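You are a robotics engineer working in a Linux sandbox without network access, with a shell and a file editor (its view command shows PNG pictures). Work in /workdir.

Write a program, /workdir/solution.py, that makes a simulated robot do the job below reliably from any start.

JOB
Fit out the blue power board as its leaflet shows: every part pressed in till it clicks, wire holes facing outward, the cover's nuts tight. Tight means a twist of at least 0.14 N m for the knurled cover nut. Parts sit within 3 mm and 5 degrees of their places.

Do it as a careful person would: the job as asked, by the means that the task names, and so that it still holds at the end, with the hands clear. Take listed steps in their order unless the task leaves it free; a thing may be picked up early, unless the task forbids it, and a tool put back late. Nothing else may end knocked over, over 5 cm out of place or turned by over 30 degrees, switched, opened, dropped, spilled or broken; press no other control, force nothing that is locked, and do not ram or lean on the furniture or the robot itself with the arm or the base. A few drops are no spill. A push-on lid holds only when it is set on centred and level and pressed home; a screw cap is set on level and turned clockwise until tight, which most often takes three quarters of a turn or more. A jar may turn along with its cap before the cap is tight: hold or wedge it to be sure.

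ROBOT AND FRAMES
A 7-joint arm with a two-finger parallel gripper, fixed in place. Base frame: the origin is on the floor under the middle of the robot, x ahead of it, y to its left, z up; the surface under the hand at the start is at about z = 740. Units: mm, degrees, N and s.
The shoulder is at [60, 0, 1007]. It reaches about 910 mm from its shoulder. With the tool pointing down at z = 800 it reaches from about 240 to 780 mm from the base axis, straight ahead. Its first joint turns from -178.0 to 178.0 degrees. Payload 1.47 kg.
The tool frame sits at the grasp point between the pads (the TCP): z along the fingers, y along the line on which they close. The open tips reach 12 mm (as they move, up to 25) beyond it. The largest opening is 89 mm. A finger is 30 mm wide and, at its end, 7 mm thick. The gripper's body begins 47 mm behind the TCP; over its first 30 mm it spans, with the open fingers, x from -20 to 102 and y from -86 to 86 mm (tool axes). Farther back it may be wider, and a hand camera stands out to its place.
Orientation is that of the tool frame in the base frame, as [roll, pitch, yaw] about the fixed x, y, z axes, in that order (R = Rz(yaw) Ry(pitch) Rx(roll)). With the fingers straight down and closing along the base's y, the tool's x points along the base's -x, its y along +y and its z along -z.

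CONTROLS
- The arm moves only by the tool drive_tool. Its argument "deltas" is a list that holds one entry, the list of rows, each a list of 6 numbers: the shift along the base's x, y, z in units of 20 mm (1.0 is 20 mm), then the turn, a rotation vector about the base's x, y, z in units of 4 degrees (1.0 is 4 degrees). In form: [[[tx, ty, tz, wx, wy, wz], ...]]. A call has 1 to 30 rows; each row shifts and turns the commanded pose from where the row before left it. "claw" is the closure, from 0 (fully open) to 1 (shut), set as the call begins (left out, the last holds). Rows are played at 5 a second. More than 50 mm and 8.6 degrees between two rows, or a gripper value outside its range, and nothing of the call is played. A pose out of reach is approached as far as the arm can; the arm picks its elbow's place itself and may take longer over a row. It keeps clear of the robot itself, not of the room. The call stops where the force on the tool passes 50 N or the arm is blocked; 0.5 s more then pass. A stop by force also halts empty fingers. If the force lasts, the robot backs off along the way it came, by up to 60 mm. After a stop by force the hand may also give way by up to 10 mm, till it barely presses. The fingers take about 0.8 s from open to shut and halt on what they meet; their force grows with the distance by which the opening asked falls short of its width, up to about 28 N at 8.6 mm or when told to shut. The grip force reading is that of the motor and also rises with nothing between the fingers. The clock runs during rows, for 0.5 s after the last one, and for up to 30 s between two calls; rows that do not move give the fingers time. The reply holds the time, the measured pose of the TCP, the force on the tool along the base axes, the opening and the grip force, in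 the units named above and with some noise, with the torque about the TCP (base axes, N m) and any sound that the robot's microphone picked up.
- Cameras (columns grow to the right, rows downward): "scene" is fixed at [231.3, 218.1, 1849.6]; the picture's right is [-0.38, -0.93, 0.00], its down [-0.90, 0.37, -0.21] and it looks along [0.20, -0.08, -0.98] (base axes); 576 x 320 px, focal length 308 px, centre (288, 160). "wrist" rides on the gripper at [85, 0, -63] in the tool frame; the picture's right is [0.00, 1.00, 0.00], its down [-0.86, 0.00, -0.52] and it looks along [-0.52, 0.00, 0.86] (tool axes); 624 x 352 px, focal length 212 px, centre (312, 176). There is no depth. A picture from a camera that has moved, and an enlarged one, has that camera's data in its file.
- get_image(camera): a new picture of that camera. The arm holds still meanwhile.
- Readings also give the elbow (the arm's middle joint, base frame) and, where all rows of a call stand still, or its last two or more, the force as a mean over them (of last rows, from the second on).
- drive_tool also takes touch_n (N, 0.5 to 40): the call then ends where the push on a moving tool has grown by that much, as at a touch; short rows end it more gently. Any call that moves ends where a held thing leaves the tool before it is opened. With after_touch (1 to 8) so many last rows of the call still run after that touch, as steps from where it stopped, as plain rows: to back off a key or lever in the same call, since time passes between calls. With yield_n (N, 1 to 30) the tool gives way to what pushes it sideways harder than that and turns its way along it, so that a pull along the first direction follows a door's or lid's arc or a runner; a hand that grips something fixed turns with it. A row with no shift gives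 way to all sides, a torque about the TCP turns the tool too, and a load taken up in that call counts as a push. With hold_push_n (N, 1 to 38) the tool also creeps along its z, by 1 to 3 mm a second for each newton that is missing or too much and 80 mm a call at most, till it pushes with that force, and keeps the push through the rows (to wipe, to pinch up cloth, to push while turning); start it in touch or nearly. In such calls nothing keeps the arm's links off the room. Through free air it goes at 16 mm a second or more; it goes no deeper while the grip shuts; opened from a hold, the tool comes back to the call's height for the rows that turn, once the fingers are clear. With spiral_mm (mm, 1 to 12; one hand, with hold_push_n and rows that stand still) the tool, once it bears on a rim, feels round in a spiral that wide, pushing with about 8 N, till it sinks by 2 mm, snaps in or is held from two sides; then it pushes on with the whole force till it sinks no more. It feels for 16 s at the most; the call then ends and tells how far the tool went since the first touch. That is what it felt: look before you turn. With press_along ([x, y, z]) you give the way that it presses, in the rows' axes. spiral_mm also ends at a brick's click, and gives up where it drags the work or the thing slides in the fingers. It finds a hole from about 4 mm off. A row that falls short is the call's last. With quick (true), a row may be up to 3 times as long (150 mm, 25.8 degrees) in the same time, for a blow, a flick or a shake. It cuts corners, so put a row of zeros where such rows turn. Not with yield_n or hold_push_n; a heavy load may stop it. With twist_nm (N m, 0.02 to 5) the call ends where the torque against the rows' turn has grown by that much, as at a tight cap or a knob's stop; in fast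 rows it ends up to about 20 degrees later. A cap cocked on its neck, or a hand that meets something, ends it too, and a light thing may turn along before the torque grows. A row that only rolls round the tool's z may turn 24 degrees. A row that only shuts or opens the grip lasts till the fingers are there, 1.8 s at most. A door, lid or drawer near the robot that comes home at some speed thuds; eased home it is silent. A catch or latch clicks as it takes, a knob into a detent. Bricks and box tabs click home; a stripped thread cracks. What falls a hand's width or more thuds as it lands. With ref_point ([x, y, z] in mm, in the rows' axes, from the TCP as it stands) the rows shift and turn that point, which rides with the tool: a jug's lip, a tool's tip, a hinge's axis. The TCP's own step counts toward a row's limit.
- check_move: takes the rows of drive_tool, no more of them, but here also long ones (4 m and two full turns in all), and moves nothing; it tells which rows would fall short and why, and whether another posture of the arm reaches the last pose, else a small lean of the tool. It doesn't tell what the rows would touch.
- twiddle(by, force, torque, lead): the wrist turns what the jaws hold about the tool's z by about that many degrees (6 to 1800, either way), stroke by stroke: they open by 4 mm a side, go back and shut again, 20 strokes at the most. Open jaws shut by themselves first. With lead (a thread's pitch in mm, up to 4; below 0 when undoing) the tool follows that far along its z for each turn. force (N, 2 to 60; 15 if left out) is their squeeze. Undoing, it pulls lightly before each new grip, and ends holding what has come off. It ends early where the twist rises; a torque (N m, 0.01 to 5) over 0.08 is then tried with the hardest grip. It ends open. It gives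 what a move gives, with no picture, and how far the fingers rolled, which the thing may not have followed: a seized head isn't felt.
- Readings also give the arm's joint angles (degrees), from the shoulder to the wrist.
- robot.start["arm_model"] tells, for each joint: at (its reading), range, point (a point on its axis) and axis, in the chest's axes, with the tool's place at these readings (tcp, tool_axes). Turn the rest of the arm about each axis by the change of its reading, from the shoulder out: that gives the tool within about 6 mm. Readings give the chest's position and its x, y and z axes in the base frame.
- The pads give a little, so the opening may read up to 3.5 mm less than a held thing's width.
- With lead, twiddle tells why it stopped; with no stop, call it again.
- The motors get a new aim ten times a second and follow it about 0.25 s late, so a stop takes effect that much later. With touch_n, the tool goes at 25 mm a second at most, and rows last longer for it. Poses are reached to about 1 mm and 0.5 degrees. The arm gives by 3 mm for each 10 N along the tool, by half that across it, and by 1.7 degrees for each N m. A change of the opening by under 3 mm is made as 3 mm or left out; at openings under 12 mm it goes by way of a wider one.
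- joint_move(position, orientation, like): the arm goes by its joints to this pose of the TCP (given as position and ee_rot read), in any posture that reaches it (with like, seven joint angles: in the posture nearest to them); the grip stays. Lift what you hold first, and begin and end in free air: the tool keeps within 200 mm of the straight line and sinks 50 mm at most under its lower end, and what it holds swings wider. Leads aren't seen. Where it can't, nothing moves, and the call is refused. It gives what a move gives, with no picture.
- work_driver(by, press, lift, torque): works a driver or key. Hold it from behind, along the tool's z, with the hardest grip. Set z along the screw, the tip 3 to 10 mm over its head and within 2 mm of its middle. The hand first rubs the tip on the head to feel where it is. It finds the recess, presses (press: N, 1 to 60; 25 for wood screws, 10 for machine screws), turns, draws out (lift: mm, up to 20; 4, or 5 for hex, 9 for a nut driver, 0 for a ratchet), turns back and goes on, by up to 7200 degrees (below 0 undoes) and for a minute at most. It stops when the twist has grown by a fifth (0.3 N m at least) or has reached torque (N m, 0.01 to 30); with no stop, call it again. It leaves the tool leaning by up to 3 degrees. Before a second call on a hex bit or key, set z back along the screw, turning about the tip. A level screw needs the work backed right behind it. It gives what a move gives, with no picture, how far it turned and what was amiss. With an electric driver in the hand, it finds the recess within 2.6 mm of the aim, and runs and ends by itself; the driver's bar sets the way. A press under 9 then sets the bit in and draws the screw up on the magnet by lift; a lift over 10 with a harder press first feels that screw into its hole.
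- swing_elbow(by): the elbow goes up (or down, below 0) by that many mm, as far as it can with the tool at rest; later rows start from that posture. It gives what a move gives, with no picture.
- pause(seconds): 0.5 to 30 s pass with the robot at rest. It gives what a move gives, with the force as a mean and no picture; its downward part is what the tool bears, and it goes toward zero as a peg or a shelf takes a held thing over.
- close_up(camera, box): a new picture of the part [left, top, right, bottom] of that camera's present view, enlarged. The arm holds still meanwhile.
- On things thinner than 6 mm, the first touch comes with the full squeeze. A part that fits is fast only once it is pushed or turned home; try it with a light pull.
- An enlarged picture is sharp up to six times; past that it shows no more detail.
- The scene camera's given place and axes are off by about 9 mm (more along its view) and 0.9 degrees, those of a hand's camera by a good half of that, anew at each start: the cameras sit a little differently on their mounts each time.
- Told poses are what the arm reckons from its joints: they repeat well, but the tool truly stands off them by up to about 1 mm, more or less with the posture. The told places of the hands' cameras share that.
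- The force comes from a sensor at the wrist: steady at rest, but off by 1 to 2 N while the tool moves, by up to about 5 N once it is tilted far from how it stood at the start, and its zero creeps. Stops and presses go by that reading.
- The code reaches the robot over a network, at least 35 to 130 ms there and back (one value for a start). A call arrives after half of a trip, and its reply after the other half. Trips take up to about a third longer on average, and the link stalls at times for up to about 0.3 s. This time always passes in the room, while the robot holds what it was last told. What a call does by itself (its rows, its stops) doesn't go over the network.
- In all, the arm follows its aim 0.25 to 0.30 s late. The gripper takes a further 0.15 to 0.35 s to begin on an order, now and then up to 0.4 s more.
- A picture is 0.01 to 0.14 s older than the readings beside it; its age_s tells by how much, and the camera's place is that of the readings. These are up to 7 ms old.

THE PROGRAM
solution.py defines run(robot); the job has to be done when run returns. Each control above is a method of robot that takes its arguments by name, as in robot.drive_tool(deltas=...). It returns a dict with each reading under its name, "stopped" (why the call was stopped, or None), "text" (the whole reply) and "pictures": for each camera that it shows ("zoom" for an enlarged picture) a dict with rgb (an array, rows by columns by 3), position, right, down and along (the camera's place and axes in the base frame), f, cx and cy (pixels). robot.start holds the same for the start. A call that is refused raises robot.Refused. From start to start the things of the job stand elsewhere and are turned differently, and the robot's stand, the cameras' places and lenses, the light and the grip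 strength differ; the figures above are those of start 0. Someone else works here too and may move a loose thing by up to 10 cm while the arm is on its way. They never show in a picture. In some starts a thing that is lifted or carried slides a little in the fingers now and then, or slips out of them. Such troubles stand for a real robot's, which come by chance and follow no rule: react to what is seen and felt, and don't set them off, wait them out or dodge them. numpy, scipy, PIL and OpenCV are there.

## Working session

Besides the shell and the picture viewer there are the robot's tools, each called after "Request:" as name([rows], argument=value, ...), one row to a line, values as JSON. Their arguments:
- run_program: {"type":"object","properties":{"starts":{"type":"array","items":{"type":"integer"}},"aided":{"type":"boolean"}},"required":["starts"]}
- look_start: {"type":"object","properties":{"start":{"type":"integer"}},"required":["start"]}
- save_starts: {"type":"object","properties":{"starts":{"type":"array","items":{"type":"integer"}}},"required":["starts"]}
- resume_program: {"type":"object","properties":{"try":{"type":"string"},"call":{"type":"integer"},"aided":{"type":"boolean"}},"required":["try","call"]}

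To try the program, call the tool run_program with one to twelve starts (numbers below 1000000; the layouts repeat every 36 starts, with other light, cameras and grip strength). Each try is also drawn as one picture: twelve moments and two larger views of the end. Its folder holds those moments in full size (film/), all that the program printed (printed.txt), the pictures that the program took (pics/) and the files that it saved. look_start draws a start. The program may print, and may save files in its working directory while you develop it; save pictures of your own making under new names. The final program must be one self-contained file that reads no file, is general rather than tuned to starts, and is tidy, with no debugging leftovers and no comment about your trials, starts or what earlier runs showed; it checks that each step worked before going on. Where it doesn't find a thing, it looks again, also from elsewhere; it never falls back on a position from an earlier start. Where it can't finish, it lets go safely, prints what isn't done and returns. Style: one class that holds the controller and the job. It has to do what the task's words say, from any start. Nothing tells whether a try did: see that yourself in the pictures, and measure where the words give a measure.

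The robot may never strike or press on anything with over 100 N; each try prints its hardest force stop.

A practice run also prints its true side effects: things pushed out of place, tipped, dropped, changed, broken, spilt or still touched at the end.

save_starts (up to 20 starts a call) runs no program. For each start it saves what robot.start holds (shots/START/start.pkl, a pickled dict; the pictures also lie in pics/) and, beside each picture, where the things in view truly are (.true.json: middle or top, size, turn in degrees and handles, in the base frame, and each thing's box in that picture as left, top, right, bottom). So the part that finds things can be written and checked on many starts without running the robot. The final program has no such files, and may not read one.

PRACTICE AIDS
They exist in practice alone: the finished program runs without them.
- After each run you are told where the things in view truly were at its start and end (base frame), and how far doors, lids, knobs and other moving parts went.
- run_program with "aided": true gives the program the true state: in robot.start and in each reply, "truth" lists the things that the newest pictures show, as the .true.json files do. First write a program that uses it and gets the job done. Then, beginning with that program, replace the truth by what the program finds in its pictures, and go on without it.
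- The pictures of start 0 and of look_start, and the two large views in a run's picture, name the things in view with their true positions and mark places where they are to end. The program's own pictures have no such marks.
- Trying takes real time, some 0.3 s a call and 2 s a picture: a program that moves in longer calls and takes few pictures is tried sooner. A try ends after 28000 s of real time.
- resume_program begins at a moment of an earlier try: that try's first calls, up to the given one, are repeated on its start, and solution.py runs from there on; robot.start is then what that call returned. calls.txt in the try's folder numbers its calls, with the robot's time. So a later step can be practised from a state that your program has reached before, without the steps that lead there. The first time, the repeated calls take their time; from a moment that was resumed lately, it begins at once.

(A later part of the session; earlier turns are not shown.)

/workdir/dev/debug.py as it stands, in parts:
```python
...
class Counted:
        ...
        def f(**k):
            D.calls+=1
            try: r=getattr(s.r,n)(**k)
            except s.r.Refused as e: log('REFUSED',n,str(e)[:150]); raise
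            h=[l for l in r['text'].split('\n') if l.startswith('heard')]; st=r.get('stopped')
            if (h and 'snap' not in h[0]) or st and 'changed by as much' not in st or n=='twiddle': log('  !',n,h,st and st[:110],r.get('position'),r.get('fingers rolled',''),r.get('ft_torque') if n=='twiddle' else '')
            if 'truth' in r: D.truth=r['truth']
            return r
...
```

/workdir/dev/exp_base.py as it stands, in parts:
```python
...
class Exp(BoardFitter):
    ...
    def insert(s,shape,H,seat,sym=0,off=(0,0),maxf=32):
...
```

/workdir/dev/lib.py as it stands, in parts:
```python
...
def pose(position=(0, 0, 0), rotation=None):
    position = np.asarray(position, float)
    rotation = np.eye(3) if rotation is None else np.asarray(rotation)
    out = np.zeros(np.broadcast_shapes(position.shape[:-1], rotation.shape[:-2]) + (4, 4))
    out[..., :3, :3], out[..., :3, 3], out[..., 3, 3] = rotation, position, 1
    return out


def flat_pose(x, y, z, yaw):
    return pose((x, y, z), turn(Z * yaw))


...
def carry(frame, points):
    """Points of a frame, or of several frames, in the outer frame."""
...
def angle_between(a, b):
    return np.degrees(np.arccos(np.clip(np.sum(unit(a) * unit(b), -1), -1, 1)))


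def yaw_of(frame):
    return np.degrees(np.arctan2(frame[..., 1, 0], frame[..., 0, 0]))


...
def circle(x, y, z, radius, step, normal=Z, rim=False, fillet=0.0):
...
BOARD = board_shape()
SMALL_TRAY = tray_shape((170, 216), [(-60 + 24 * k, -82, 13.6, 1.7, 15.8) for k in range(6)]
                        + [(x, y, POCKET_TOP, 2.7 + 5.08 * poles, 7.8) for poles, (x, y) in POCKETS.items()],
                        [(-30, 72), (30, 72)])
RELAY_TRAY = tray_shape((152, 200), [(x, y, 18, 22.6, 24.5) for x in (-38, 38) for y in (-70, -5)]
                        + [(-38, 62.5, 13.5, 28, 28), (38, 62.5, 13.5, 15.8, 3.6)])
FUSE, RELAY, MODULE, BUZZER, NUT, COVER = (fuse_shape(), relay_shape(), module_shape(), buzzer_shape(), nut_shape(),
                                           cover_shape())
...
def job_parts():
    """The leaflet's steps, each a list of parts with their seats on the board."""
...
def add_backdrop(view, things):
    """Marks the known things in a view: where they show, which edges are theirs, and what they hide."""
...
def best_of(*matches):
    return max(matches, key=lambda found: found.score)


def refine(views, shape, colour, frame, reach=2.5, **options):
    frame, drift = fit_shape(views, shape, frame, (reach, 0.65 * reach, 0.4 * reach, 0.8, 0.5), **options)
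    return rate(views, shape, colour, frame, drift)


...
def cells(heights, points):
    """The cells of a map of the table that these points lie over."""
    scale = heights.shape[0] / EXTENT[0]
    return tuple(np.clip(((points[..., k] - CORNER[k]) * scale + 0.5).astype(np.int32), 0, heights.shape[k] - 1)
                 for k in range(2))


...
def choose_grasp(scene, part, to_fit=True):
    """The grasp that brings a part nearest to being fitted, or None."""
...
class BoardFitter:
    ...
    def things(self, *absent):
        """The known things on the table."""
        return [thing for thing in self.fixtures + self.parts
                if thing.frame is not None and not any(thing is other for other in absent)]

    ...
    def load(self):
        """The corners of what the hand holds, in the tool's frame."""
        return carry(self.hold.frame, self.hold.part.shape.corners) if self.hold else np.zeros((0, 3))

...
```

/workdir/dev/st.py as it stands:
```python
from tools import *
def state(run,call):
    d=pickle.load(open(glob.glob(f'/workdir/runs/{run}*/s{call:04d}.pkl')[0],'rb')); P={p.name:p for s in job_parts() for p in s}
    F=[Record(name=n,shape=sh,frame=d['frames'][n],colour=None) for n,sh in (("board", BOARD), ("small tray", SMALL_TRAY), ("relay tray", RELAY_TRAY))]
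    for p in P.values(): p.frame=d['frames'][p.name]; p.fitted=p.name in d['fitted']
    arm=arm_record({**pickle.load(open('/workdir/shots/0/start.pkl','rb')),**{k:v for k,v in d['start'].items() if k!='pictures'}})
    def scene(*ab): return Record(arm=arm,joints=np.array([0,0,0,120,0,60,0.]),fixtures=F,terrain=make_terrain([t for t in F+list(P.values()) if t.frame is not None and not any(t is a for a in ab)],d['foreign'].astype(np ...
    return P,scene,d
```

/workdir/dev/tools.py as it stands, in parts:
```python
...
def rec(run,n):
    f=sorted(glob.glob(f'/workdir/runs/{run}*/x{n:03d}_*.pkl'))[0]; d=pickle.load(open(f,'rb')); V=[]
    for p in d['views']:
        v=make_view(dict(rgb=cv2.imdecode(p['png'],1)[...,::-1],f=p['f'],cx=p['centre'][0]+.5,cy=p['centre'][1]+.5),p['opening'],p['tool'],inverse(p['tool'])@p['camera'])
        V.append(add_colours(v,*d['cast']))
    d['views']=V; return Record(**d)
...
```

View /tmp/v.png

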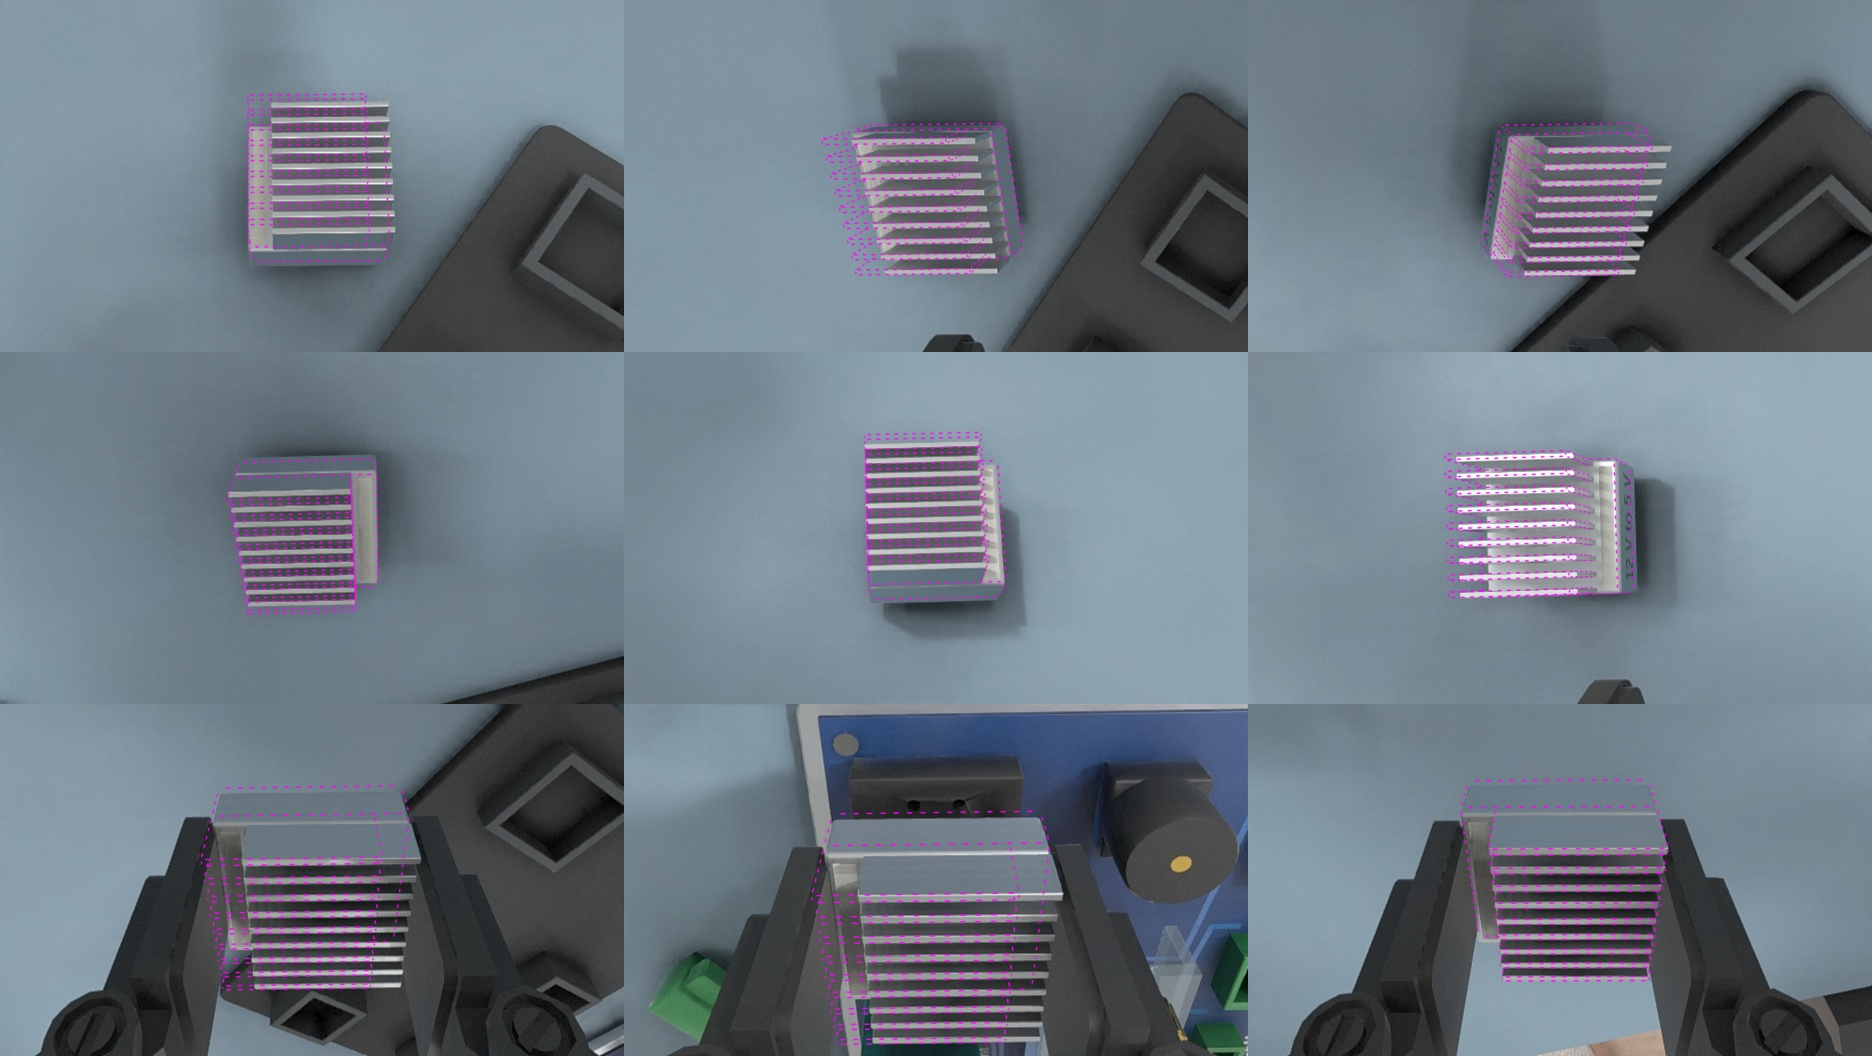

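```bash
cd /workdir/dev; export OMP_NUM_THREADS=1 OPENBLAS_NUM_THREADS=1; cat > /tmp/n.py <<'E'
import sys; sys.path.insert(0,'/workdir/dev')
from st import *
np.set_printoptions(suppress=True,precision=1,linewidth=200)
ims=[]
for run,call in (('027_start96',922),('026_start60',1045)):
    fs=sorted(int(f[-8:-4]) for f in glob.glob(f'/workdir/runs/{run}/s*.pkl')); call=min(f for f in fs if f>=call)
    P,scene,d=state(run,call); n=[p for p in P.values() if p.shape is NUT and p.frame[0,3]>800][0]; s=scene(n); print(run,call,n.frame[:3,3],s.arm.points[:2])
    m=s.terrain.fine; i,j=cells(m,n.frame[:3,3]); w=m[i-200:i+100,j-150:j+150]; im=cv2.applyColorMap(np.clip(w*3,0,255).astype(np.uint8),cv2.COLORMAP_JET); cv2.circle(im,(150,200),11,(255,255,255),1); ims.append(cv2.resize(im[::-1,::-1],None,fx=3.12,fy=3.12,interpolation=0))
    g=choose_grasp(s,n); print(g and (g.purpose,g.cost,g.risk,angle_between(g.tool[:3,2],-Z),g.tool[:3,3]))
a=cv2.imread('/workdir/runs/027_start96/x082_insp.jpg'); b=np.hstack(ims)[:600]
cv2.imwrite('/tmp/v.png',np.vstack([a,b[:,:a.shape[1]]]))
E
python3 /tmp/n.py
```

```text
027_start96 922 [ 866.2 -137.1  740.3] [[  60.     0.  1006.9]
 [  60.     0.  1006.9]]
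None
026_start60 1055 [ 867.1 -138.   740.5] [[  60.     0.1 1006.9]
 [  60.     0.1 1006.9]]
(1, np.float64(10.98932526444074), np.float64(3.6447187021205556), np.float64(64.00000195417402), array([ 854.4, -145. ,  767.4]))
```

View /tmp/v.png

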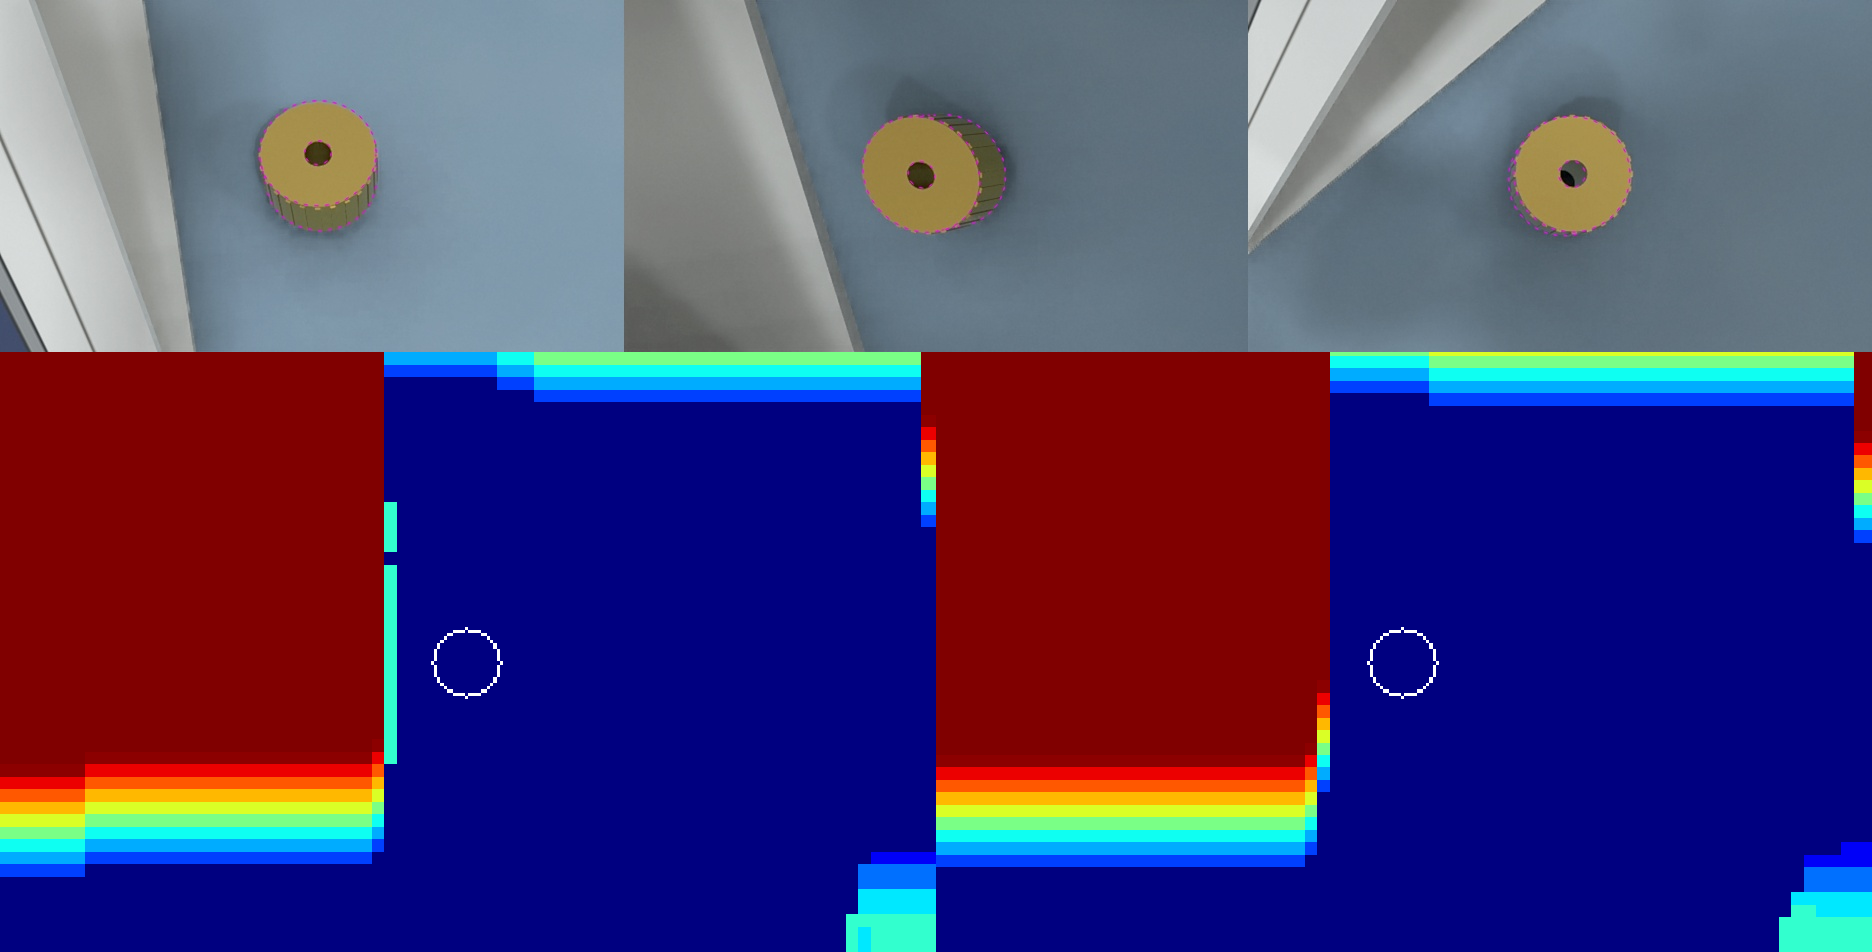

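```bash
cd /workdir; ls shots | tr '\n' ' '; ls shots/24/pics; python3 - <<'E'
import json,glob,numpy as np
for k in range(36):
    T={}
    for f in glob.glob(f'/workdir/shots/{k}/pics/*.true.json'):
        d=json.load(open(f)); d=d if isinstance(d,list) else d.get('things',d)
        for t in d: T[t['name']]=t
    if k==0: print(list(T.values())[0], list(T))
    far=[(n[:14],np.round(t['middle']).astype(int).tolist()) for n,t in T.items() if 'middle' in t and (np.hypot(*t['middle'][:2])>815 or np.hypot(*t['middle'][:2])<320)]
    print(k,len(T),far)
E
cat dev/sim.py | head -40
```

```text
0 1 10 11 12 13 14 15 16 17 18 19 2 20 21 22 23 24 25 26 27 28 29 3 30 31 32 33 34 35 4 5 6 7 8 9 000_scene.json
000_scene.png
000_scene.true.json
000_wrist.json
000_wrist.png
000_wrist.true.json
{'name': 'blue power board', 'centre': [545.0, 53.0, 765.0], 'size': [256.0, 146.0, 50.0], 'yaw': -89.0, 'tilt': 0, 'foot_top_z': [740.0, 790.0], 'box': [257, 105, 334, 164]} ['blue power board', 'clear fuse cover', 'black relay', 'grey relay', 'yellow relay', 'teal relay', 'purple blade fuse', 'orange blade fuse', 'brown blade fuse', 'red blade fuse', 'blue blade fuse', 'yellow blade fuse', 'finned converter module', 'round alarm buzzer', 'six pole terminal', 'two pole terminal']
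0 16 []
1 16 []
2 16 []
3 16 []
4 16 []
5 16 []
6 16 []
7 16 []
8 16 []
9 16 []
10 16 []
11 16 []
12 16 []
13 16 []
14 16 []
15 16 []
16 16 []
17 16 []
18 16 []
19 16 []
20 16 []
21 16 []
22 16 []
23 16 []
24 16 []
25 16 []
26 16 []
27 16 []
28 16 []
29 16 []
30 16 []
31 16 []
32 16 []
33 16 []
34 16 []
35 16 []
from p import *
for k in map(int,sys.argv[1:]):
    F,parts,fo=world(k); out=[]; t=time.time(); J=np.array([0,0,0,120,0,60,0.])
    if F[0].frame[:2,0]@unit(F[0].frame[:2,3])<-.5: parts[:6]=parts[:6][::-1]
    for p in parts:
        seq=''
        for r in range(6):
            T=make_terrain(F+[q for q in parts if q is not p],fo); sc=Record(arm=arm,terrain=T,fixtures=F,joints=J); p.frame=on_support(p.shape,p.frame,T)
            g=choose_grasp(sc,p,p.shape is not BUZZER or leaning(p.frame))
            if g is None or g.risk>8:
                d=choose_shove(sc,p,3)
                if d:
                    seq+='D'; p.frame=shifted(p.frame,d.way); 
                    if p.shape is FUSE: up=p.frame[2,:3]; p.frame=pose(p.frame[:3,3],aligning(p.frame[:3,0]*np.sign(up[0]),Z)@p.frame[:3,:3]); p.frame[2,3]=740
                    continue
            if g is None: seq+='!'; break
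            seq+='FSLK'[g.purpose]+('?' if g.risk>8 else '')
            if g.purpose==FIT:
                st=seat_for(sc,p,g.held,g.width); seq+='%d/%.0f'%(angle_between(g.held[:3,2],-Z),max(0,-hand_room(T,st@inverse(g.held),(g.width,))))
                if p.shape is FUSE: c=carry(inverse(g.held),(-15.7,0,tip_of(19))); seq+='z%.0f'%c[2]
                break
            ways=sorted(resting_ways(p.shape,g.held[None],g.width),key=lambda w:w[2][0]+20*~w[3][0]); purpose,up=ways[0][:2]
            f=place_for(sc,p.shape,g.held,g.width,up)
            if f is None: seq+='#'; break
            if p.shape is BUZZER and purpose==STAND: f=f@pose((0,0,0),turn(X*29))
            if p.shape is FUSE: f=pose(f[:3,3],aligning(f[:3,:3]@unit(np.array([np.sign(up[0]),0,.04])),Z)@f[:3,:3])
            f=shifted(f,Z*(740-carry(f,np.vstack(p.shape.hulls+[p.shape.corners[p.shape.corners[:,2]<0]]))[:,2].min()))
            p.frame=f; p.aims.append(purpose)
        out.append(p.name[:2]+p.name.split()[-1][0]+':'+seq); p.frame=F[0].frame@p.seat
    print(k,round(time.time()-t),' '.join(out),flush=True)
```

```bash
cd /workdir; python3 - <<'E'
import json,glob,numpy as np,cv2
ims=[]
for k in range(36):
    d=json.load(open(f'shots/{k}/pics/000_scene.true.json')); d=d if isinstance(d,list) else d.get('things',d)
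    far=[(t['name'][:12],np.round(t['centre'][:2]).astype(int).tolist()) for t in d if (np.hypot(*t['centre'][:2])>830 or np.hypot(*t['centre'][:2])<320)]
    c=json.load(open(f'shots/{k}/pics/000_scene.json')); im=cv2.imread(f'shots/{k}/pics/000_scene.png')
    R=np.array([c['right'],c['down'],c['along']]); p=np.array(c['position'])
    x,y=np.meshgrid(np.arange(960,260,-2.5),np.arange(600,-520,-2.5),indexing='ij'); P=(np.stack([x,y,x*0+748],-1)-p)@R.T
    u=(P[...,0]/P[...,2]*c['f']+c['cx']-.5).astype(np.float32); v=(P[...,1]/P[...,2]*c['f']+c['cy']-.5).astype(np.float32)
    o=cv2.remap(im,u,v,cv2.INTER_CUBIC); o=(255*(o/255.)**.75).astype(np.uint8); cv2.putText(o,str(k),(4,20),0,.7,(0,0,255),2); ims.append(o[:150])
    print(k,np.round(d[0]['centre'][:2]),far)
cv2.imwrite('/tmp/v.png',np.vstack([np.hstack(ims[i:i+4]) for i in range(0,36,4)]))
E
```

```text
0 [545.  53.] [('six pole ter', [798, -312])]
1 [560.  -6.] []
2 [534. -25.] []
3 [371.  48.] []
4 [602. 193.] [('grey relay', [792, 444])]
5 [439. -11.] []
6 [544. -21.] []
7 [540.  -1.] []
8 [548. -12.] []
9 [543.  44.] []
10 [548. -12.] []
11 [546. -10.] []
12 [404. 143.] [('round alarm ', [629, 559])]
13 [548. -12.] [('finned conve', [832, 231])]
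14 [466.  94.] [('finned conve', [781, 358])]
15 [598.  88.] [('grey relay', [767, 459]), ('round alarm ', [761, 384])]
16 [548.  88.] []
17 [543. 128.] [('black relay', [711, 470]), ('round alarm ', [747, 374])]
18 [548.  88.] []
19 [537.  92.] [('finned conve', [791, 417])]
20 [545.   1.] []
21 [548. 138.] [('six pole ter', [281, -132])]
22 [545.  94.] []
23 [490. 139.] [('purple blade', [290, 79])]
24 [612. 123.] [('grey relay', [785, 452])]
25 [548. -12.] [('red blade fu', [793, -288])]
26 [598.  38.] [('orange blade', [812, -228]), ('two pole ter', [844, -237])]
27 [556. -16.] []
28 [ 537. -102.] []
29 [555. 178.] [('finned conve', [708, 464])]
30 [601. 151.] [('yellow relay', [679, 514]), ('six pole ter', [818, -154])]
31 [ 455. -127.] [('red blade fu', [752, -369])]
32 [560.  46.] []
33 [423.  53.] []
34 [598. 138.] [('finned conve', [742, 426])]
35 [548.  38.] [('finned conve', [757, 342])]
```

View /tmp/v.png

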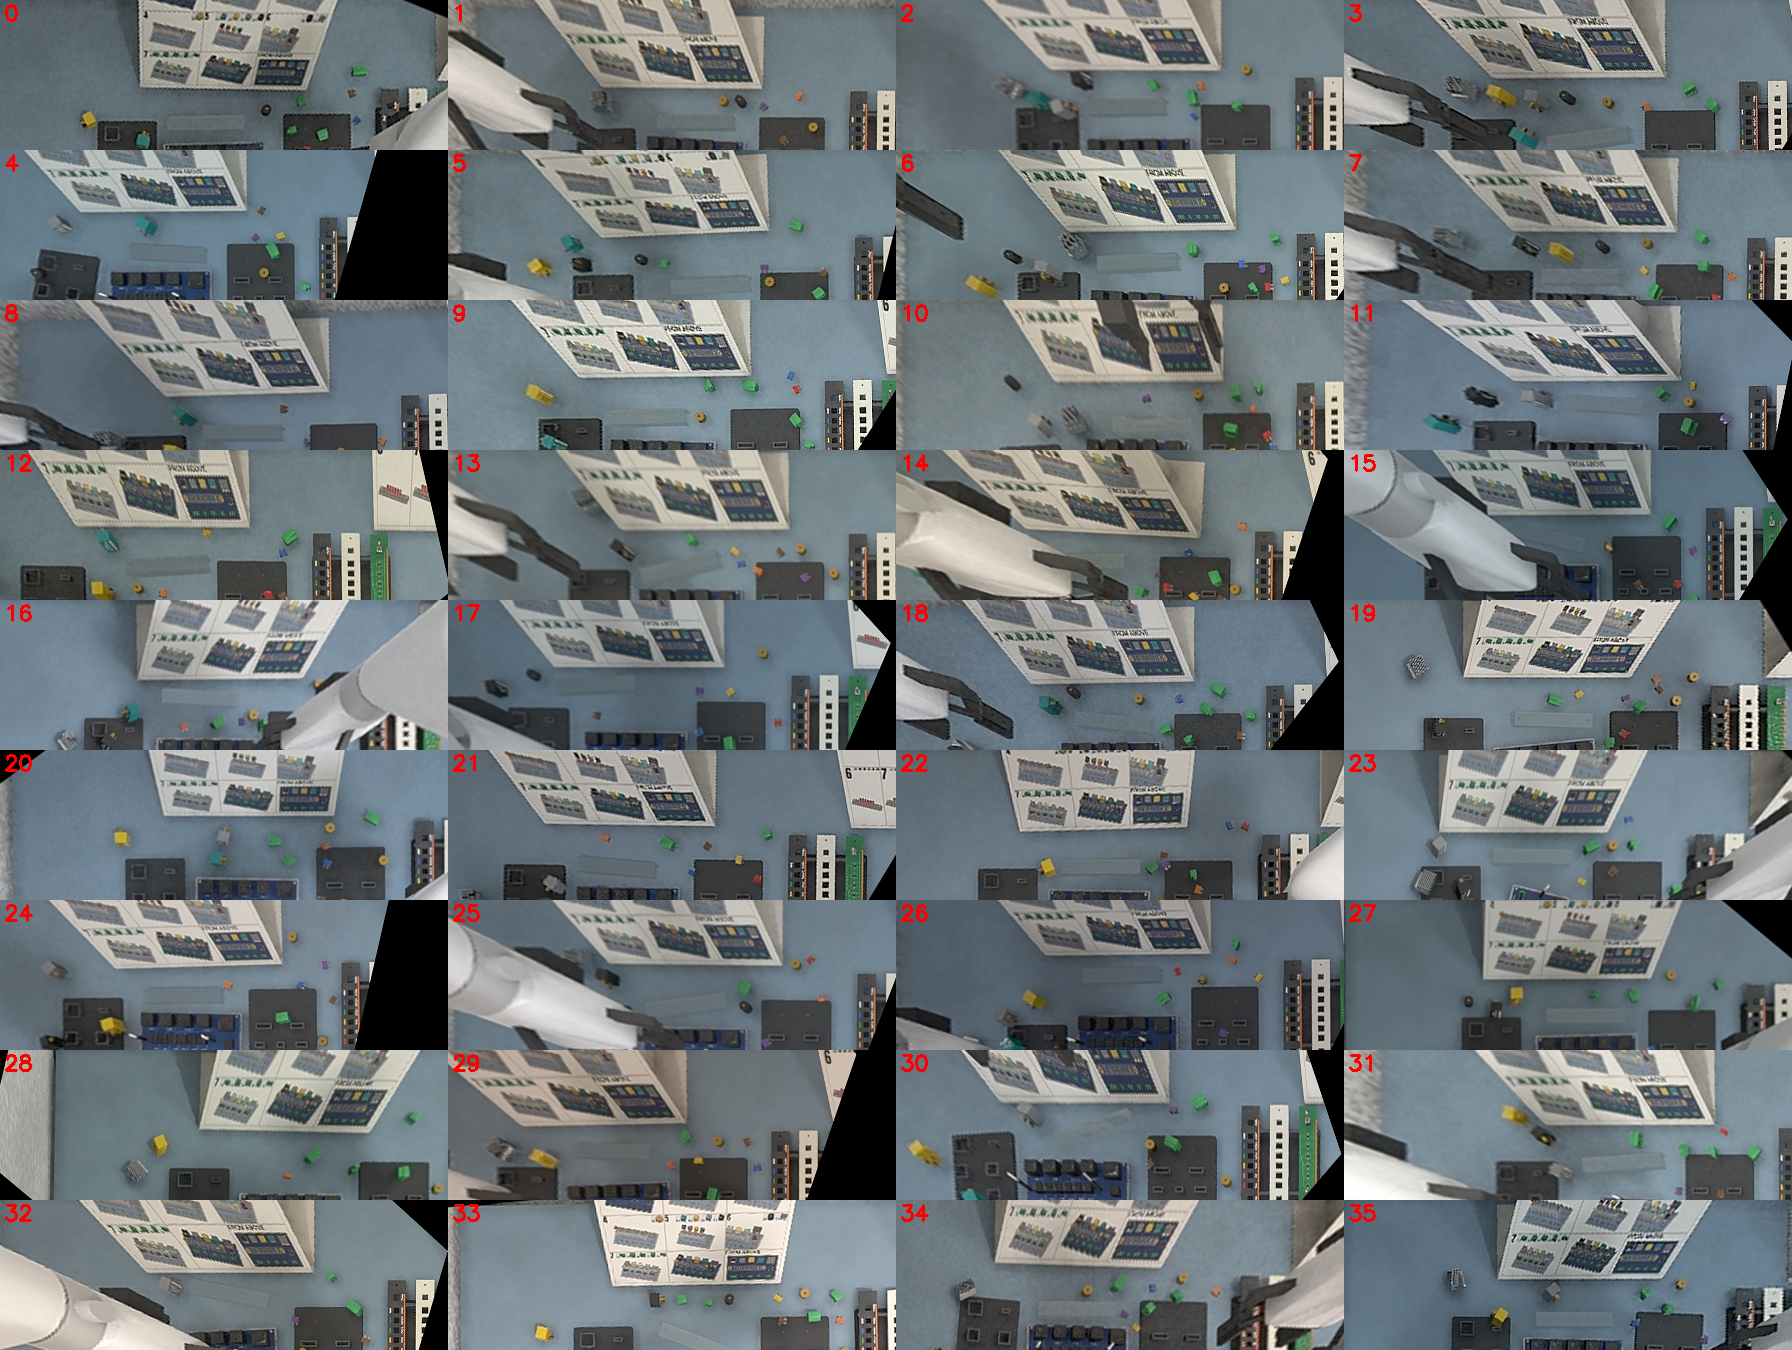

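```bash
cd /workdir/runs; sed -n '/== grey relay 1/,/== yellow relay 1/p' 027_start79/printed.txt | cut -c1-200 | head -16; sed -n '/== buzzer 1/,/== module 1/p' 027_start79/printed.txt | cut -c1-200 | tail -18; sed -n '/== brown fuse 2/,/== red fuse 1/p' 027_start73/printed.txt | cut -c1-200; sed -n '/== module 1/,/== 6 pole terminal 1/p' 027_start96/printed.txt | cut -c1-260
```

```text
[883 1637s 2298] == grey relay 1
[892 1650s 2312] x085 insp NONE grey relay [743.9 345.5 754.4]
grey relay: it isn't where it was seen
[892 1650s 2312] == grey relay 2
[896 1657s 2317] REFUSED joint_move it found no way there; nothing moved
[939 1698s 2420] x086 survey missing [] new [[grey relay [558 -420 755]]]
[948 1740s 2458] x087 insp NONE grey relay [564.7 -419.8 754.8]
grey relay: it isn't where it was seen
[948 1740s 2458] == grey relay 3
[991 1782s 2572] x088 survey missing [grey relay] new []
[1033 1847s 2653] x089 survey missing [] new [[grey relay [525 208 763]] [module [746 344 746]]]
[1040 1885s 2679]   near relay tray [0.3 0.1 0] [0 0 -0.1]
[1040 1885s 2681] x090 insp grey relay [531.3 204.8 761.7] up [1 -0.01 -0.06] low 6.42 sc 384.98 0.73 0.8 lead 13.94 shade [-0.04 0 -0.1]
[1040 1885s 2683] grasp grey relay [S 6.5 risk 1 tilt 52 w 28 38.4 jaws [-0 -1 0]]
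[1044 1898s 2693] x091 last [0.1 0.1 0] [0 -0 0.3] 0.79
[1050 1906s 2701]   touch False [-0 -0.4 -0.2] [0 0.1 0.3] zero [0.2 -1.1 0.4] 
[1271 2264s 3168]   shut 24 [0.1 0.1 0.2]
[1274 2267s 3173] x118 held [-0.1 -0 -0.5] [0.1 -0 0] 0.75
[1278 2274s 3185] x119 board [1.2 -0.4 0.4] [0 0 -0.5] 0.6
[1280 2276s 3190] x120 held [-0 0 0.1] [0.1 0 0] 0.63
[1280 2276s 3190] x121 sharp [0.3 -0.1 0.4] [0 0 -0.1] 0.67
[1284 2283s 3199]   touch True [0.4 -0.1 7.2] [-0.3 0.3 0.3] zero [0.2 -1.4 0.5] 
[1289 2289s 3223]   push 6.2:3 6.0:7 5.9:11 5.8:14(-0.3,0.0) no snap 5.2 [0.3 0.3 0]
[1291 2290s 3226] x122 held [0 0 -0.1] [0.1 -0 0] 0.69
[1298 2299s 3238]   touch True [0.2 -0.4 7.7] [-0 0.1 0.1] zero [0.5 -1.1 0.5] 
[1303 2305s 3255]   push 6.6:2 6.6:6 6.6:10 6.6:13(0.6,0.0) no snap 6.6 [0.1 -0 1]
[1305 2306s 3258] x123 held [0.1 0 -0.1] [0 -0 -0] 0.69
[1312 2315s 3271]   touch True [-0.1 -0.2 7.7] [0.1 0 0.2] zero [0.3 -0.9 0.5] 
[1317 2321s 3289]   push 6.6:2 6.6:7 6.5:10 6.6:14(0.4,-0.2) no snap 6.5 [0.5 -0.1 1.8]
[1319 2322s 3292] x124 held [-0 -0 0] [0.1 -0 0] 0.65
[1326 2331s 3311]   touch True [0.7 -0.4 5] [2.1 -1.4 -0.2] zero [0.3 -1.1 0.4] 
[1334 2341s 3331]   push 3.3:1 2.0:2 1.9:6 1.9:11 1.7:14(0.0,0.0) 1.6:16(0.0,-0.1) 0.6:17(0.2,0.0) SNAP 0.6 [1.7 -1.8 2.1]
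[1334 2341s 3331]   let go [531.1 -100 758] tilt 0.58
[1336 2344s 3334] == module 1
[333 477s 671] == brown fuse 2
[344 490s 683] x027 insp brown fuse [292 -368.7 742.4] up [1 -0 0.04] low -0.15 sc 116.95 0.65 0.82 lead 78.25 shade [0.31 -0.31 -0.24]
[344 490s 683]   level 0.22
[344 490s 688] grasp brown fuse [F 9.6 risk 5.7 tilt 67 w 19 29 jaws [0 -1 0]]
[351 508s 700] x028 last [-0.2 -0.3 0] [-0 0 0.1] 0.42
[357 518s 706]   touch True [-0.2 -0.3 1.3] [0.2 0.1 0.3] zero [0.3 -0.5 0.3] 
[358 520s 708]   shut 19 [0.3 -0 0.4]
[361 522s 711] x029 held [-2 -0 0.5] [0 0 -0] 0.83
[367 529s 721] x030 board [1.4 1 0.5] [0 0 0] 0.66
[369 531s 728] x031 held [-0 -0 -0.1] [0.1 0 -0] 0.75
[369 531s 728] x032 sharp [0 -0.3 0.5] [0 0 -0] 0.55
[376 540s 744]   touch True [0 0.6 7.9] [0 0.1 0.1] zero [0.6 -0.4 0.4] 
[386 552s 771]   push 6.4:1 5.2:3 4.7:6 4.3:8 4.3:11 4.3:15(0.6,-0.6) 3.8:17(0.2,-0.5) 3.8:20(0.1,-0.6) 3.7:23(-0.1,-0.5) no snap 3.7 [2.8 -0 1.6]
[386 552s 771]   let go [562.6 32.6 761.7] tilt 21.1
[388 555s 775] == brown fuse 3
[396 565s 787]   near board NONE
[402 570s 797] fixture board [559 -8.1] -93.2 [-0.1 -2 0] [0 0 0]
[402 570s 799] x033 insp brown fuse [562.3 30.8 767.9] up [0.22 0.05 0.97] low 18.29 sc 28.27 0.45 0.64 lead 13.24 shade [0.33 -0.32 -0.86]
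[402 570s 823] grasp brown fuse [F 1.5 risk 1.5 tilt 13 w 5 15 jaws [1 0 0]]
[406 608s 848] x034 last [-0.2 0 0] [-0 -0 0.2] 0.63
[412 617s 854]   touch False [-0.1 -0.2 0.3] [0 0 0] zero [1.1 -0.5 0.2] 
[414 619s 858]   shut 5.4 [-0 -0.9 -0.1]
[417 621s 864] x035 held [0.1 0 1.4] [0.1 0 -0.1] 0.63
[421 628s 873] x036 board [-0.1 1.3 0.7] [0 0 -0] 0.69
[423 631s 879] x037 held [0 0.2 0] [0.1 -0 0.1] 0.77
[423 631s 879] x038 sharp [0.3 0.1 0] [0 0 -0] 0.65
[428 638s 891]   touch True [0.2 -0.2 8.7] [-0.2 0.2 -0.2] zero [0.9 -0.5 0.7] 
[434 645s 903]   push 7.7:1 7.7:6 7.6:9 7.6:13(0.0,-0.1) 7.5:16(0.0,0.2) no snap 7.6 [2.4 1.3 1.7]
[436 646s 906] x039 held [-0.1 -0 -0] [0.1 0 -0.2] 0.71
[443 653s 919]   touch True [0.1 0.5 10] [0.1 -0 -0] zero [0.7 -0.4 0.3] 
[452 664s 938]   push 8.4:1 7.2:3 6.7:5 6.2:8 5.7:10 5.7:13(0.6,-0.5) 4.1:13(0.3,-0.4) 1.0:11 SNAP 1.1 [3.3 -0.5 -0.4]
[452 664s 938]   let go [563.4 31.2 758.9] tilt 0.28
[454 667s 941] == red fuse 1
[1842 3481s 4513] == module 1
[1850 3492s 4524] x166 insp module [390.5 302.3 754.9] up [-0.02 0 1] low 0.59 sc 264.22 0.4 0.64 lead 20.85 shade [-0.06 0.03 -0.06]
[1850 3492s 4524]   level -0.59
[1850 3492s 4532] grasp module [F 1 risk 1 tilt 1 w 40 50 jaws [-0 1 0]]
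[1854 3508s 4540] x167 last [-0.1 -0 0] [0 -0 -0] 0.41
[1859 3515s 4544]   touch False [0.1 0.2 -0.8] [-0.3 0.3 0.2] zero [2.3 -0.7 -0.7] 
[1861 3518s 4546]   shut 39.9 [-0.4 0 0.3]
[1864 3520s 4550] x168 held [-0.3 -0.1 2.3] [-0.1 -3.2 -0.3] 0.74
[1868 3526s 4558] x169 board [0.2 -1.9 0.5] [0 0 0] 0.67
[1870 3528s 4565] x170 held [0.2 0.1 -0.2] [-0.1 -0.1 -0.1] 0.79
[1870 3528s 4566] x171 sharp [-0.1 0.4 0.2] [0 0 0.1] 0.7
[1877 3539s 4586]   touch True [0.3 -0.1 6.9] [0.1 -0 -0.1] zero [2 -0.8 -0.7] 
[1888 3552s 4618]   push 5.4:2 5.3:6 5.3:8 5.3:11 5.3:14(0.5,0.2) 5.1:16(0.4,0.3) 4.3:17(0.5,0.6) 4.2:19(0.4,0.5) 4.0:21(0.5,0.5) 2.7:22(0.3,0.4) no snap 2.7 [0.5 0.5 4.7]
[1888 3552s 4618]   let go [651.5 27.1 760.6] tilt 3.4
[1890 3556s 4622] == module 2
[1901 3569s 4633]   near board NONE
[1908 3577s 4642] fixture board [611.7 121.8] -91.7 [-0.2 -1.7 0] [0 0 0.1]
[1908 3577s 4645] x172 insp module [651.2 26.4 769.4] up [0.06 0 1] low 14.53 sc 339.16 0.41 0.69 lead 46.16 shade [-0.06 0.03 -0.28]
[1909 3585s 4648]   shut 0 [-0.3 0.2 0.7]
[1919 3597s 4662]   touch True [0.3 -0.6 7.2] [0 -0.2 0.1] zero [1.9 -0.5 -0.3] 
[1937 3619s 4711]   push 7.2:2 7.2:5 7.2:8 7.1:11 7.1:13(0.4,-0.1) 7.1:16(0.4,-0.1) 7.1:18(0.3,-0.1) 7.1:20(0.3,-0.1) 7.1:22(0.3,-0.1) 7.1:23(0.1,-0.1) 7.1:27(0.1,-0.1) 7.1:30(0.2,-0.1) 7.0:33(0.1,0.0) 7.0:35(0.0,-0.1) 7.0:38(0.0,-0.1) 7.0:37(-0.1,-0.1) 7.0:36
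[1940 3622s 4715] x173 seated [0 -0 3.3] [0.1 -0.3 -0.3]
module: it hasn't clicked home
[1941 3623s 4715] == module 3
[1949 3633s 4723]   near board [0.2 0.3 0] [0 0 -0]
[1949 3633s 4725] x174 insp module [650.9 30.7 770.5] up [-0.03 -0.04 1] low 15.57 sc 293.28 0.43 0.65 lead 96.36 shade [-0.06 0.04 -0.35]
[1949 3633s 4730] grasp module [F 2.1 risk 1.4 tilt 2 w 40 50.9 jaws [-0 1 0]]
[1954 3647s 4738] x175 last [-0.4 0.1 0] [-0 -0 -0] 0.37
[1960 3654s 4743]   touch False [0.2 -0 0.1] [0.1 0.2 0.1] zero [1.9 -0.7 -0.1] 
[1962 3657s 4747]   shut 39.9 [0.2 0.1 -0]
[1965 3659s 4752] x176 held [0.6 0 -3.4] [-0.2 -0.8 -0.1] 0.66
[1969 3664s 4757] x177 board [-0.3 -0.2 0.3] [0 0 0.1] 0.7
[1971 3667s 4765] x178 held [0.2 -0.1 -0.3] [-0.2 -0.4 -0.2] 0.73
[1971 3667s 4765] x179 sharp [0.3 0.1 0.1] [0 0 0] 0.71
[1977 3675s 4781]   touch True [0.3 -0.3 10.7] [-0.2 0 0.1] zero [2.1 -0.7 -1] 
[1984 3684s 4807]   push 8.7:3 8.9:7 8.8:9 8.8:12(0.4,0.4) 8.8:13(0.4,0.4) 8.6:16(0.4,0.3) no snap 8.6 [0.6 -0.4 3.7]
[1986 3685s 4811] x180 held [-0.3 -0 -0] [-0.2 0 -0.2] 0.75
[1992 3692s 4830]   touch True [-0.2 -0.2 10.4] [-0.7 -1.6 -1] zero [3.3 1.3 0.2] 
[2002 3704s 4867]   push 8.6:1 7.5:2 7.2:5 6.7:8 6.2:8 5.4:11 5.0:12(-0.2,0.5) 4.5:14(-0.3,0.5) 1.6:12(-0.3,0.6) SNAP 1.6 [-0.2 0.4 1.6]
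[2002 3704s 4867]   let go [651.1 29.2 759.3] tilt 1.61
[2004 3707s 4871] == 6 pole terminal 1
```

```bash
cd /workdir/dev; export OMP_NUM_THREADS=1 OPENBLAS_NUM_THREADS=1; cat > /tmp/m.py <<'E'
import sys,re,time; sys.path.insert(0,'/workdir/dev')
from st import *
np.set_printoptions(suppress=True,precision=1,linewidth=200)
P={p.name:p for s in job_parts() for p in s}
SH={**{n:p.shape for n,p in P.items()},'board':BOARD,'small tray':SMALL_TRAY,'relay tray':RELAY_TRAY}
def load_rec(run,n):
    r=rec(run,n); th=[Record(shape=SH[k],frame=f,colour=P[k].colour if k in P else None) for k,f in r.things.items() if k!=r.name]
    for v in r.views: add_backdrop(v,th)
    return r
if __name__=='__main__':
  for d in sorted(glob.glob('/workdir/runs/02[467]*')):
    for n in re.findall(r'x(\d+) insp module',open(d+'/printed.txt').read()):
        run=d.split('/')[-1]; r=load_rec(run,int(n)); f0=refine(r.views,MODULE,'grey',r.got,1.2); t=time.time()
        mid=MODULE.body.mean(0); flip=pose(mid)@flat_pose(0,0,0,180)@pose(-mid)
        C=[refine(r.views,MODULE,'grey',r.got@s@pose((x,0,z)),1.2) for s in (np.eye(4),flip) for x in (-4.7,-3,-1.5,0,1.5,3,4.7) for z in (-4,-2,0,2,4)]
        b=best_of(*C); g=lambda f:f'{carry(f.frame,MODULE.middle)} yaw {yaw_of(f.frame):.0f} up {f.frame[2,2]:.3f} sc {f.score:.0f} {f.share:.2f} {f.fill:.2f} drift {np.abs(f.drift).max():.1f}'
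        print(run,n,g(f0),'|',g(b),f'{time.time()-t:.1f}s',flush=True)
E
python3 /tmp/m.py
```

```text
024_start12 130 [533.3 544.3 754.3] yaw -48 up 1.000 sc 300 0.39 0.67 drift 0.1 | [532.3 545.3 754.4] yaw -48 up 1.000 sc 486 0.63 0.68 drift 0.3 2.6s
024_start14 143 [780.2 357.7 753.6] yaw -20 up 1.000 sc 685 0.68 0.77 drift 0.2 | [780.2 357.7 753.6] yaw -20 up 1.000 sc 685 0.68 0.77 drift 0.2 2.8s
024_start14 145 [776.5 351.2 755.2] yaw -18 up 1.000 sc 564 0.63 0.73 drift 0.1 | [776.5 351.2 755.2] yaw -18 up 1.000 sc 564 0.63 0.73 drift 0.1 2.6s
024_start14 149 [355.7 308.3 753.8] yaw -60 up 1.000 sc 632 0.69 0.71 drift 0.2 | [355.7 308.3 753.8] yaw -60 up 1.000 sc 632 0.69 0.71 drift 0.2 2.7s
024_start27 131 [551.8 368.2 754.8] yaw -70 up 1.000 sc 459 0.70 0.59 drift 0.3 | [551.8 368.2 754.8] yaw -70 up 1.000 sc 459 0.70 0.59 drift 0.3 2.7s
024_start3 119 [735.  253.7 753.9] yaw -97 up 1.000 sc 709 0.71 0.77 drift 0.5 | [735.  253.7 753.9] yaw -97 up 1.000 sc 709 0.71 0.77 drift 0.5 2.4s
026_start47 132 [395.1 274.6 754.2] yaw -80 up 1.000 sc 389 0.57 0.62 drift 0.2 | [395.1 274.6 754.2] yaw -80 up 1.000 sc 389 0.57 0.62 drift 0.2 3.0s
026_start56 132 [351.2 249.4 754.6] yaw -47 up 1.000 sc 389 0.62 0.59 drift 0.3 | [351.2 249.4 754.6] yaw -47 up 1.000 sc 389 0.62 0.59 drift 0.3 2.9s
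027_start73 157 [719.  228.2 754.7] yaw -177 up 1.000 sc 532 0.71 0.63 drift 0.2 | [719.  228.2 754.7] yaw -177 up 1.000 sc 532 0.71 0.63 drift 0.2 3.3s
027_start79 125 [745.3 339.4 759.6] yaw 88 up 0.995 sc 343 0.39 0.70 drift 0.1 | [745.6 340.8 755.4] yaw 87 up 0.997 sc 465 0.47 0.74 drift 0.1 2.7s
027_start88 119 [604.7 440.2 756.2] yaw 36 up 1.000 sc 406 0.45 0.69 drift 0.3 | [603.5 439.9 754.1] yaw -143 up 1.000 sc 598 0.65 0.70 drift 0.3 3.0s
027_start88 133 [367.2 291.6 757.5] yaw 160 up 1.000 sc 463 0.53 0.68 drift 0.4 | [367.3 291.6 754.5] yaw 160 up 1.000 sc 645 0.70 0.71 drift 0.4 3.2s
027_start96 166 [390.2 302.2 755.3] yaw -160 up 1.000 sc 277 0.42 0.63 drift 0.3 | [393.1 303.3 755.3] yaw -160 up 1.000 sc 526 0.70 0.65 drift 0.3 3.0s
027_start96 172 [651.2  26.3 769.4] yaw -92 up 0.998 sc 325 0.41 0.69 drift 0.2 | [651.2  23.9 772.5] yaw -92 up 1.000 sc 458 0.59 0.68 drift 0.3 3.7s
027_start96 174 [650.9  30.7 770.5] yaw -91 up 0.998 sc 281 0.43 0.64 drift 0.1 | [650.8  29.1 772.6] yaw -92 up 1.000 sc 421 0.60 0.65 drift 0.2 3.9s
```

```bash
cd /workdir/runs; grep -h "insp .* relay" 02[467]*/printed.txt | awk '{for(i=1;i<=NF;i++) if($i=="lead") l=$(i+1); if(l<9) print}' | cut -c1-170; grep -c "doesn't go in" 02[467]*/printed.txt; python3 - <<'E'
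import cv2,numpy as np
a=[cv2.imread(f) for f in ['027_start73/x119_insp.jpg','027_start73/x133_insp.jpg']]
cv2.imwrite('/tmp/v.png',np.vstack(a))
E
```

```text
[1019 1841s 2585] x092 insp black relay [438.4 291.5 755.8] up [1 -0.02 0.02] low 1.38 sc 159.96 0.57 0.6 lead 7.97 shade [-0.05 0.01 -0.93]
[1204 2106s 2958] x112 insp yellow relay [320.9 343.8 755.5] up [1 0.01 -0.01] low 1.09 sc 388.19 0.69 0.86 lead 5.54 shade [0.16 -1.33 0.38]
[1279 2206s 3084] x119 insp teal relay [626.3 268.6 764.3] up [-0 0.01 1] low 6.15 sc 346.68 0.65 0.86 lead 0.95 shade [-1.32 -0.01 -0.45]
[1630 3169s 4174] x144 insp teal relay [451.6 69.3 754.4] up [1 0.02 -0.01] low -0.08 sc 429.05 0.66 0.9 lead 7.59 shade [-1.12 0.01 -0.55]
024_start12/printed.txt:0
024_start14/printed.txt:0
024_start27/printed.txt:1
024_start3/printed.txt:0
026_start41/printed.txt:0
026_start47/printed.txt:0
026_start56/printed.txt:0
026_start60/printed.txt:0
027_start73/printed.txt:1
027_start79/printed.txt:0
027_start88/printed.txt:1
027_start96/printed.txt:0
```

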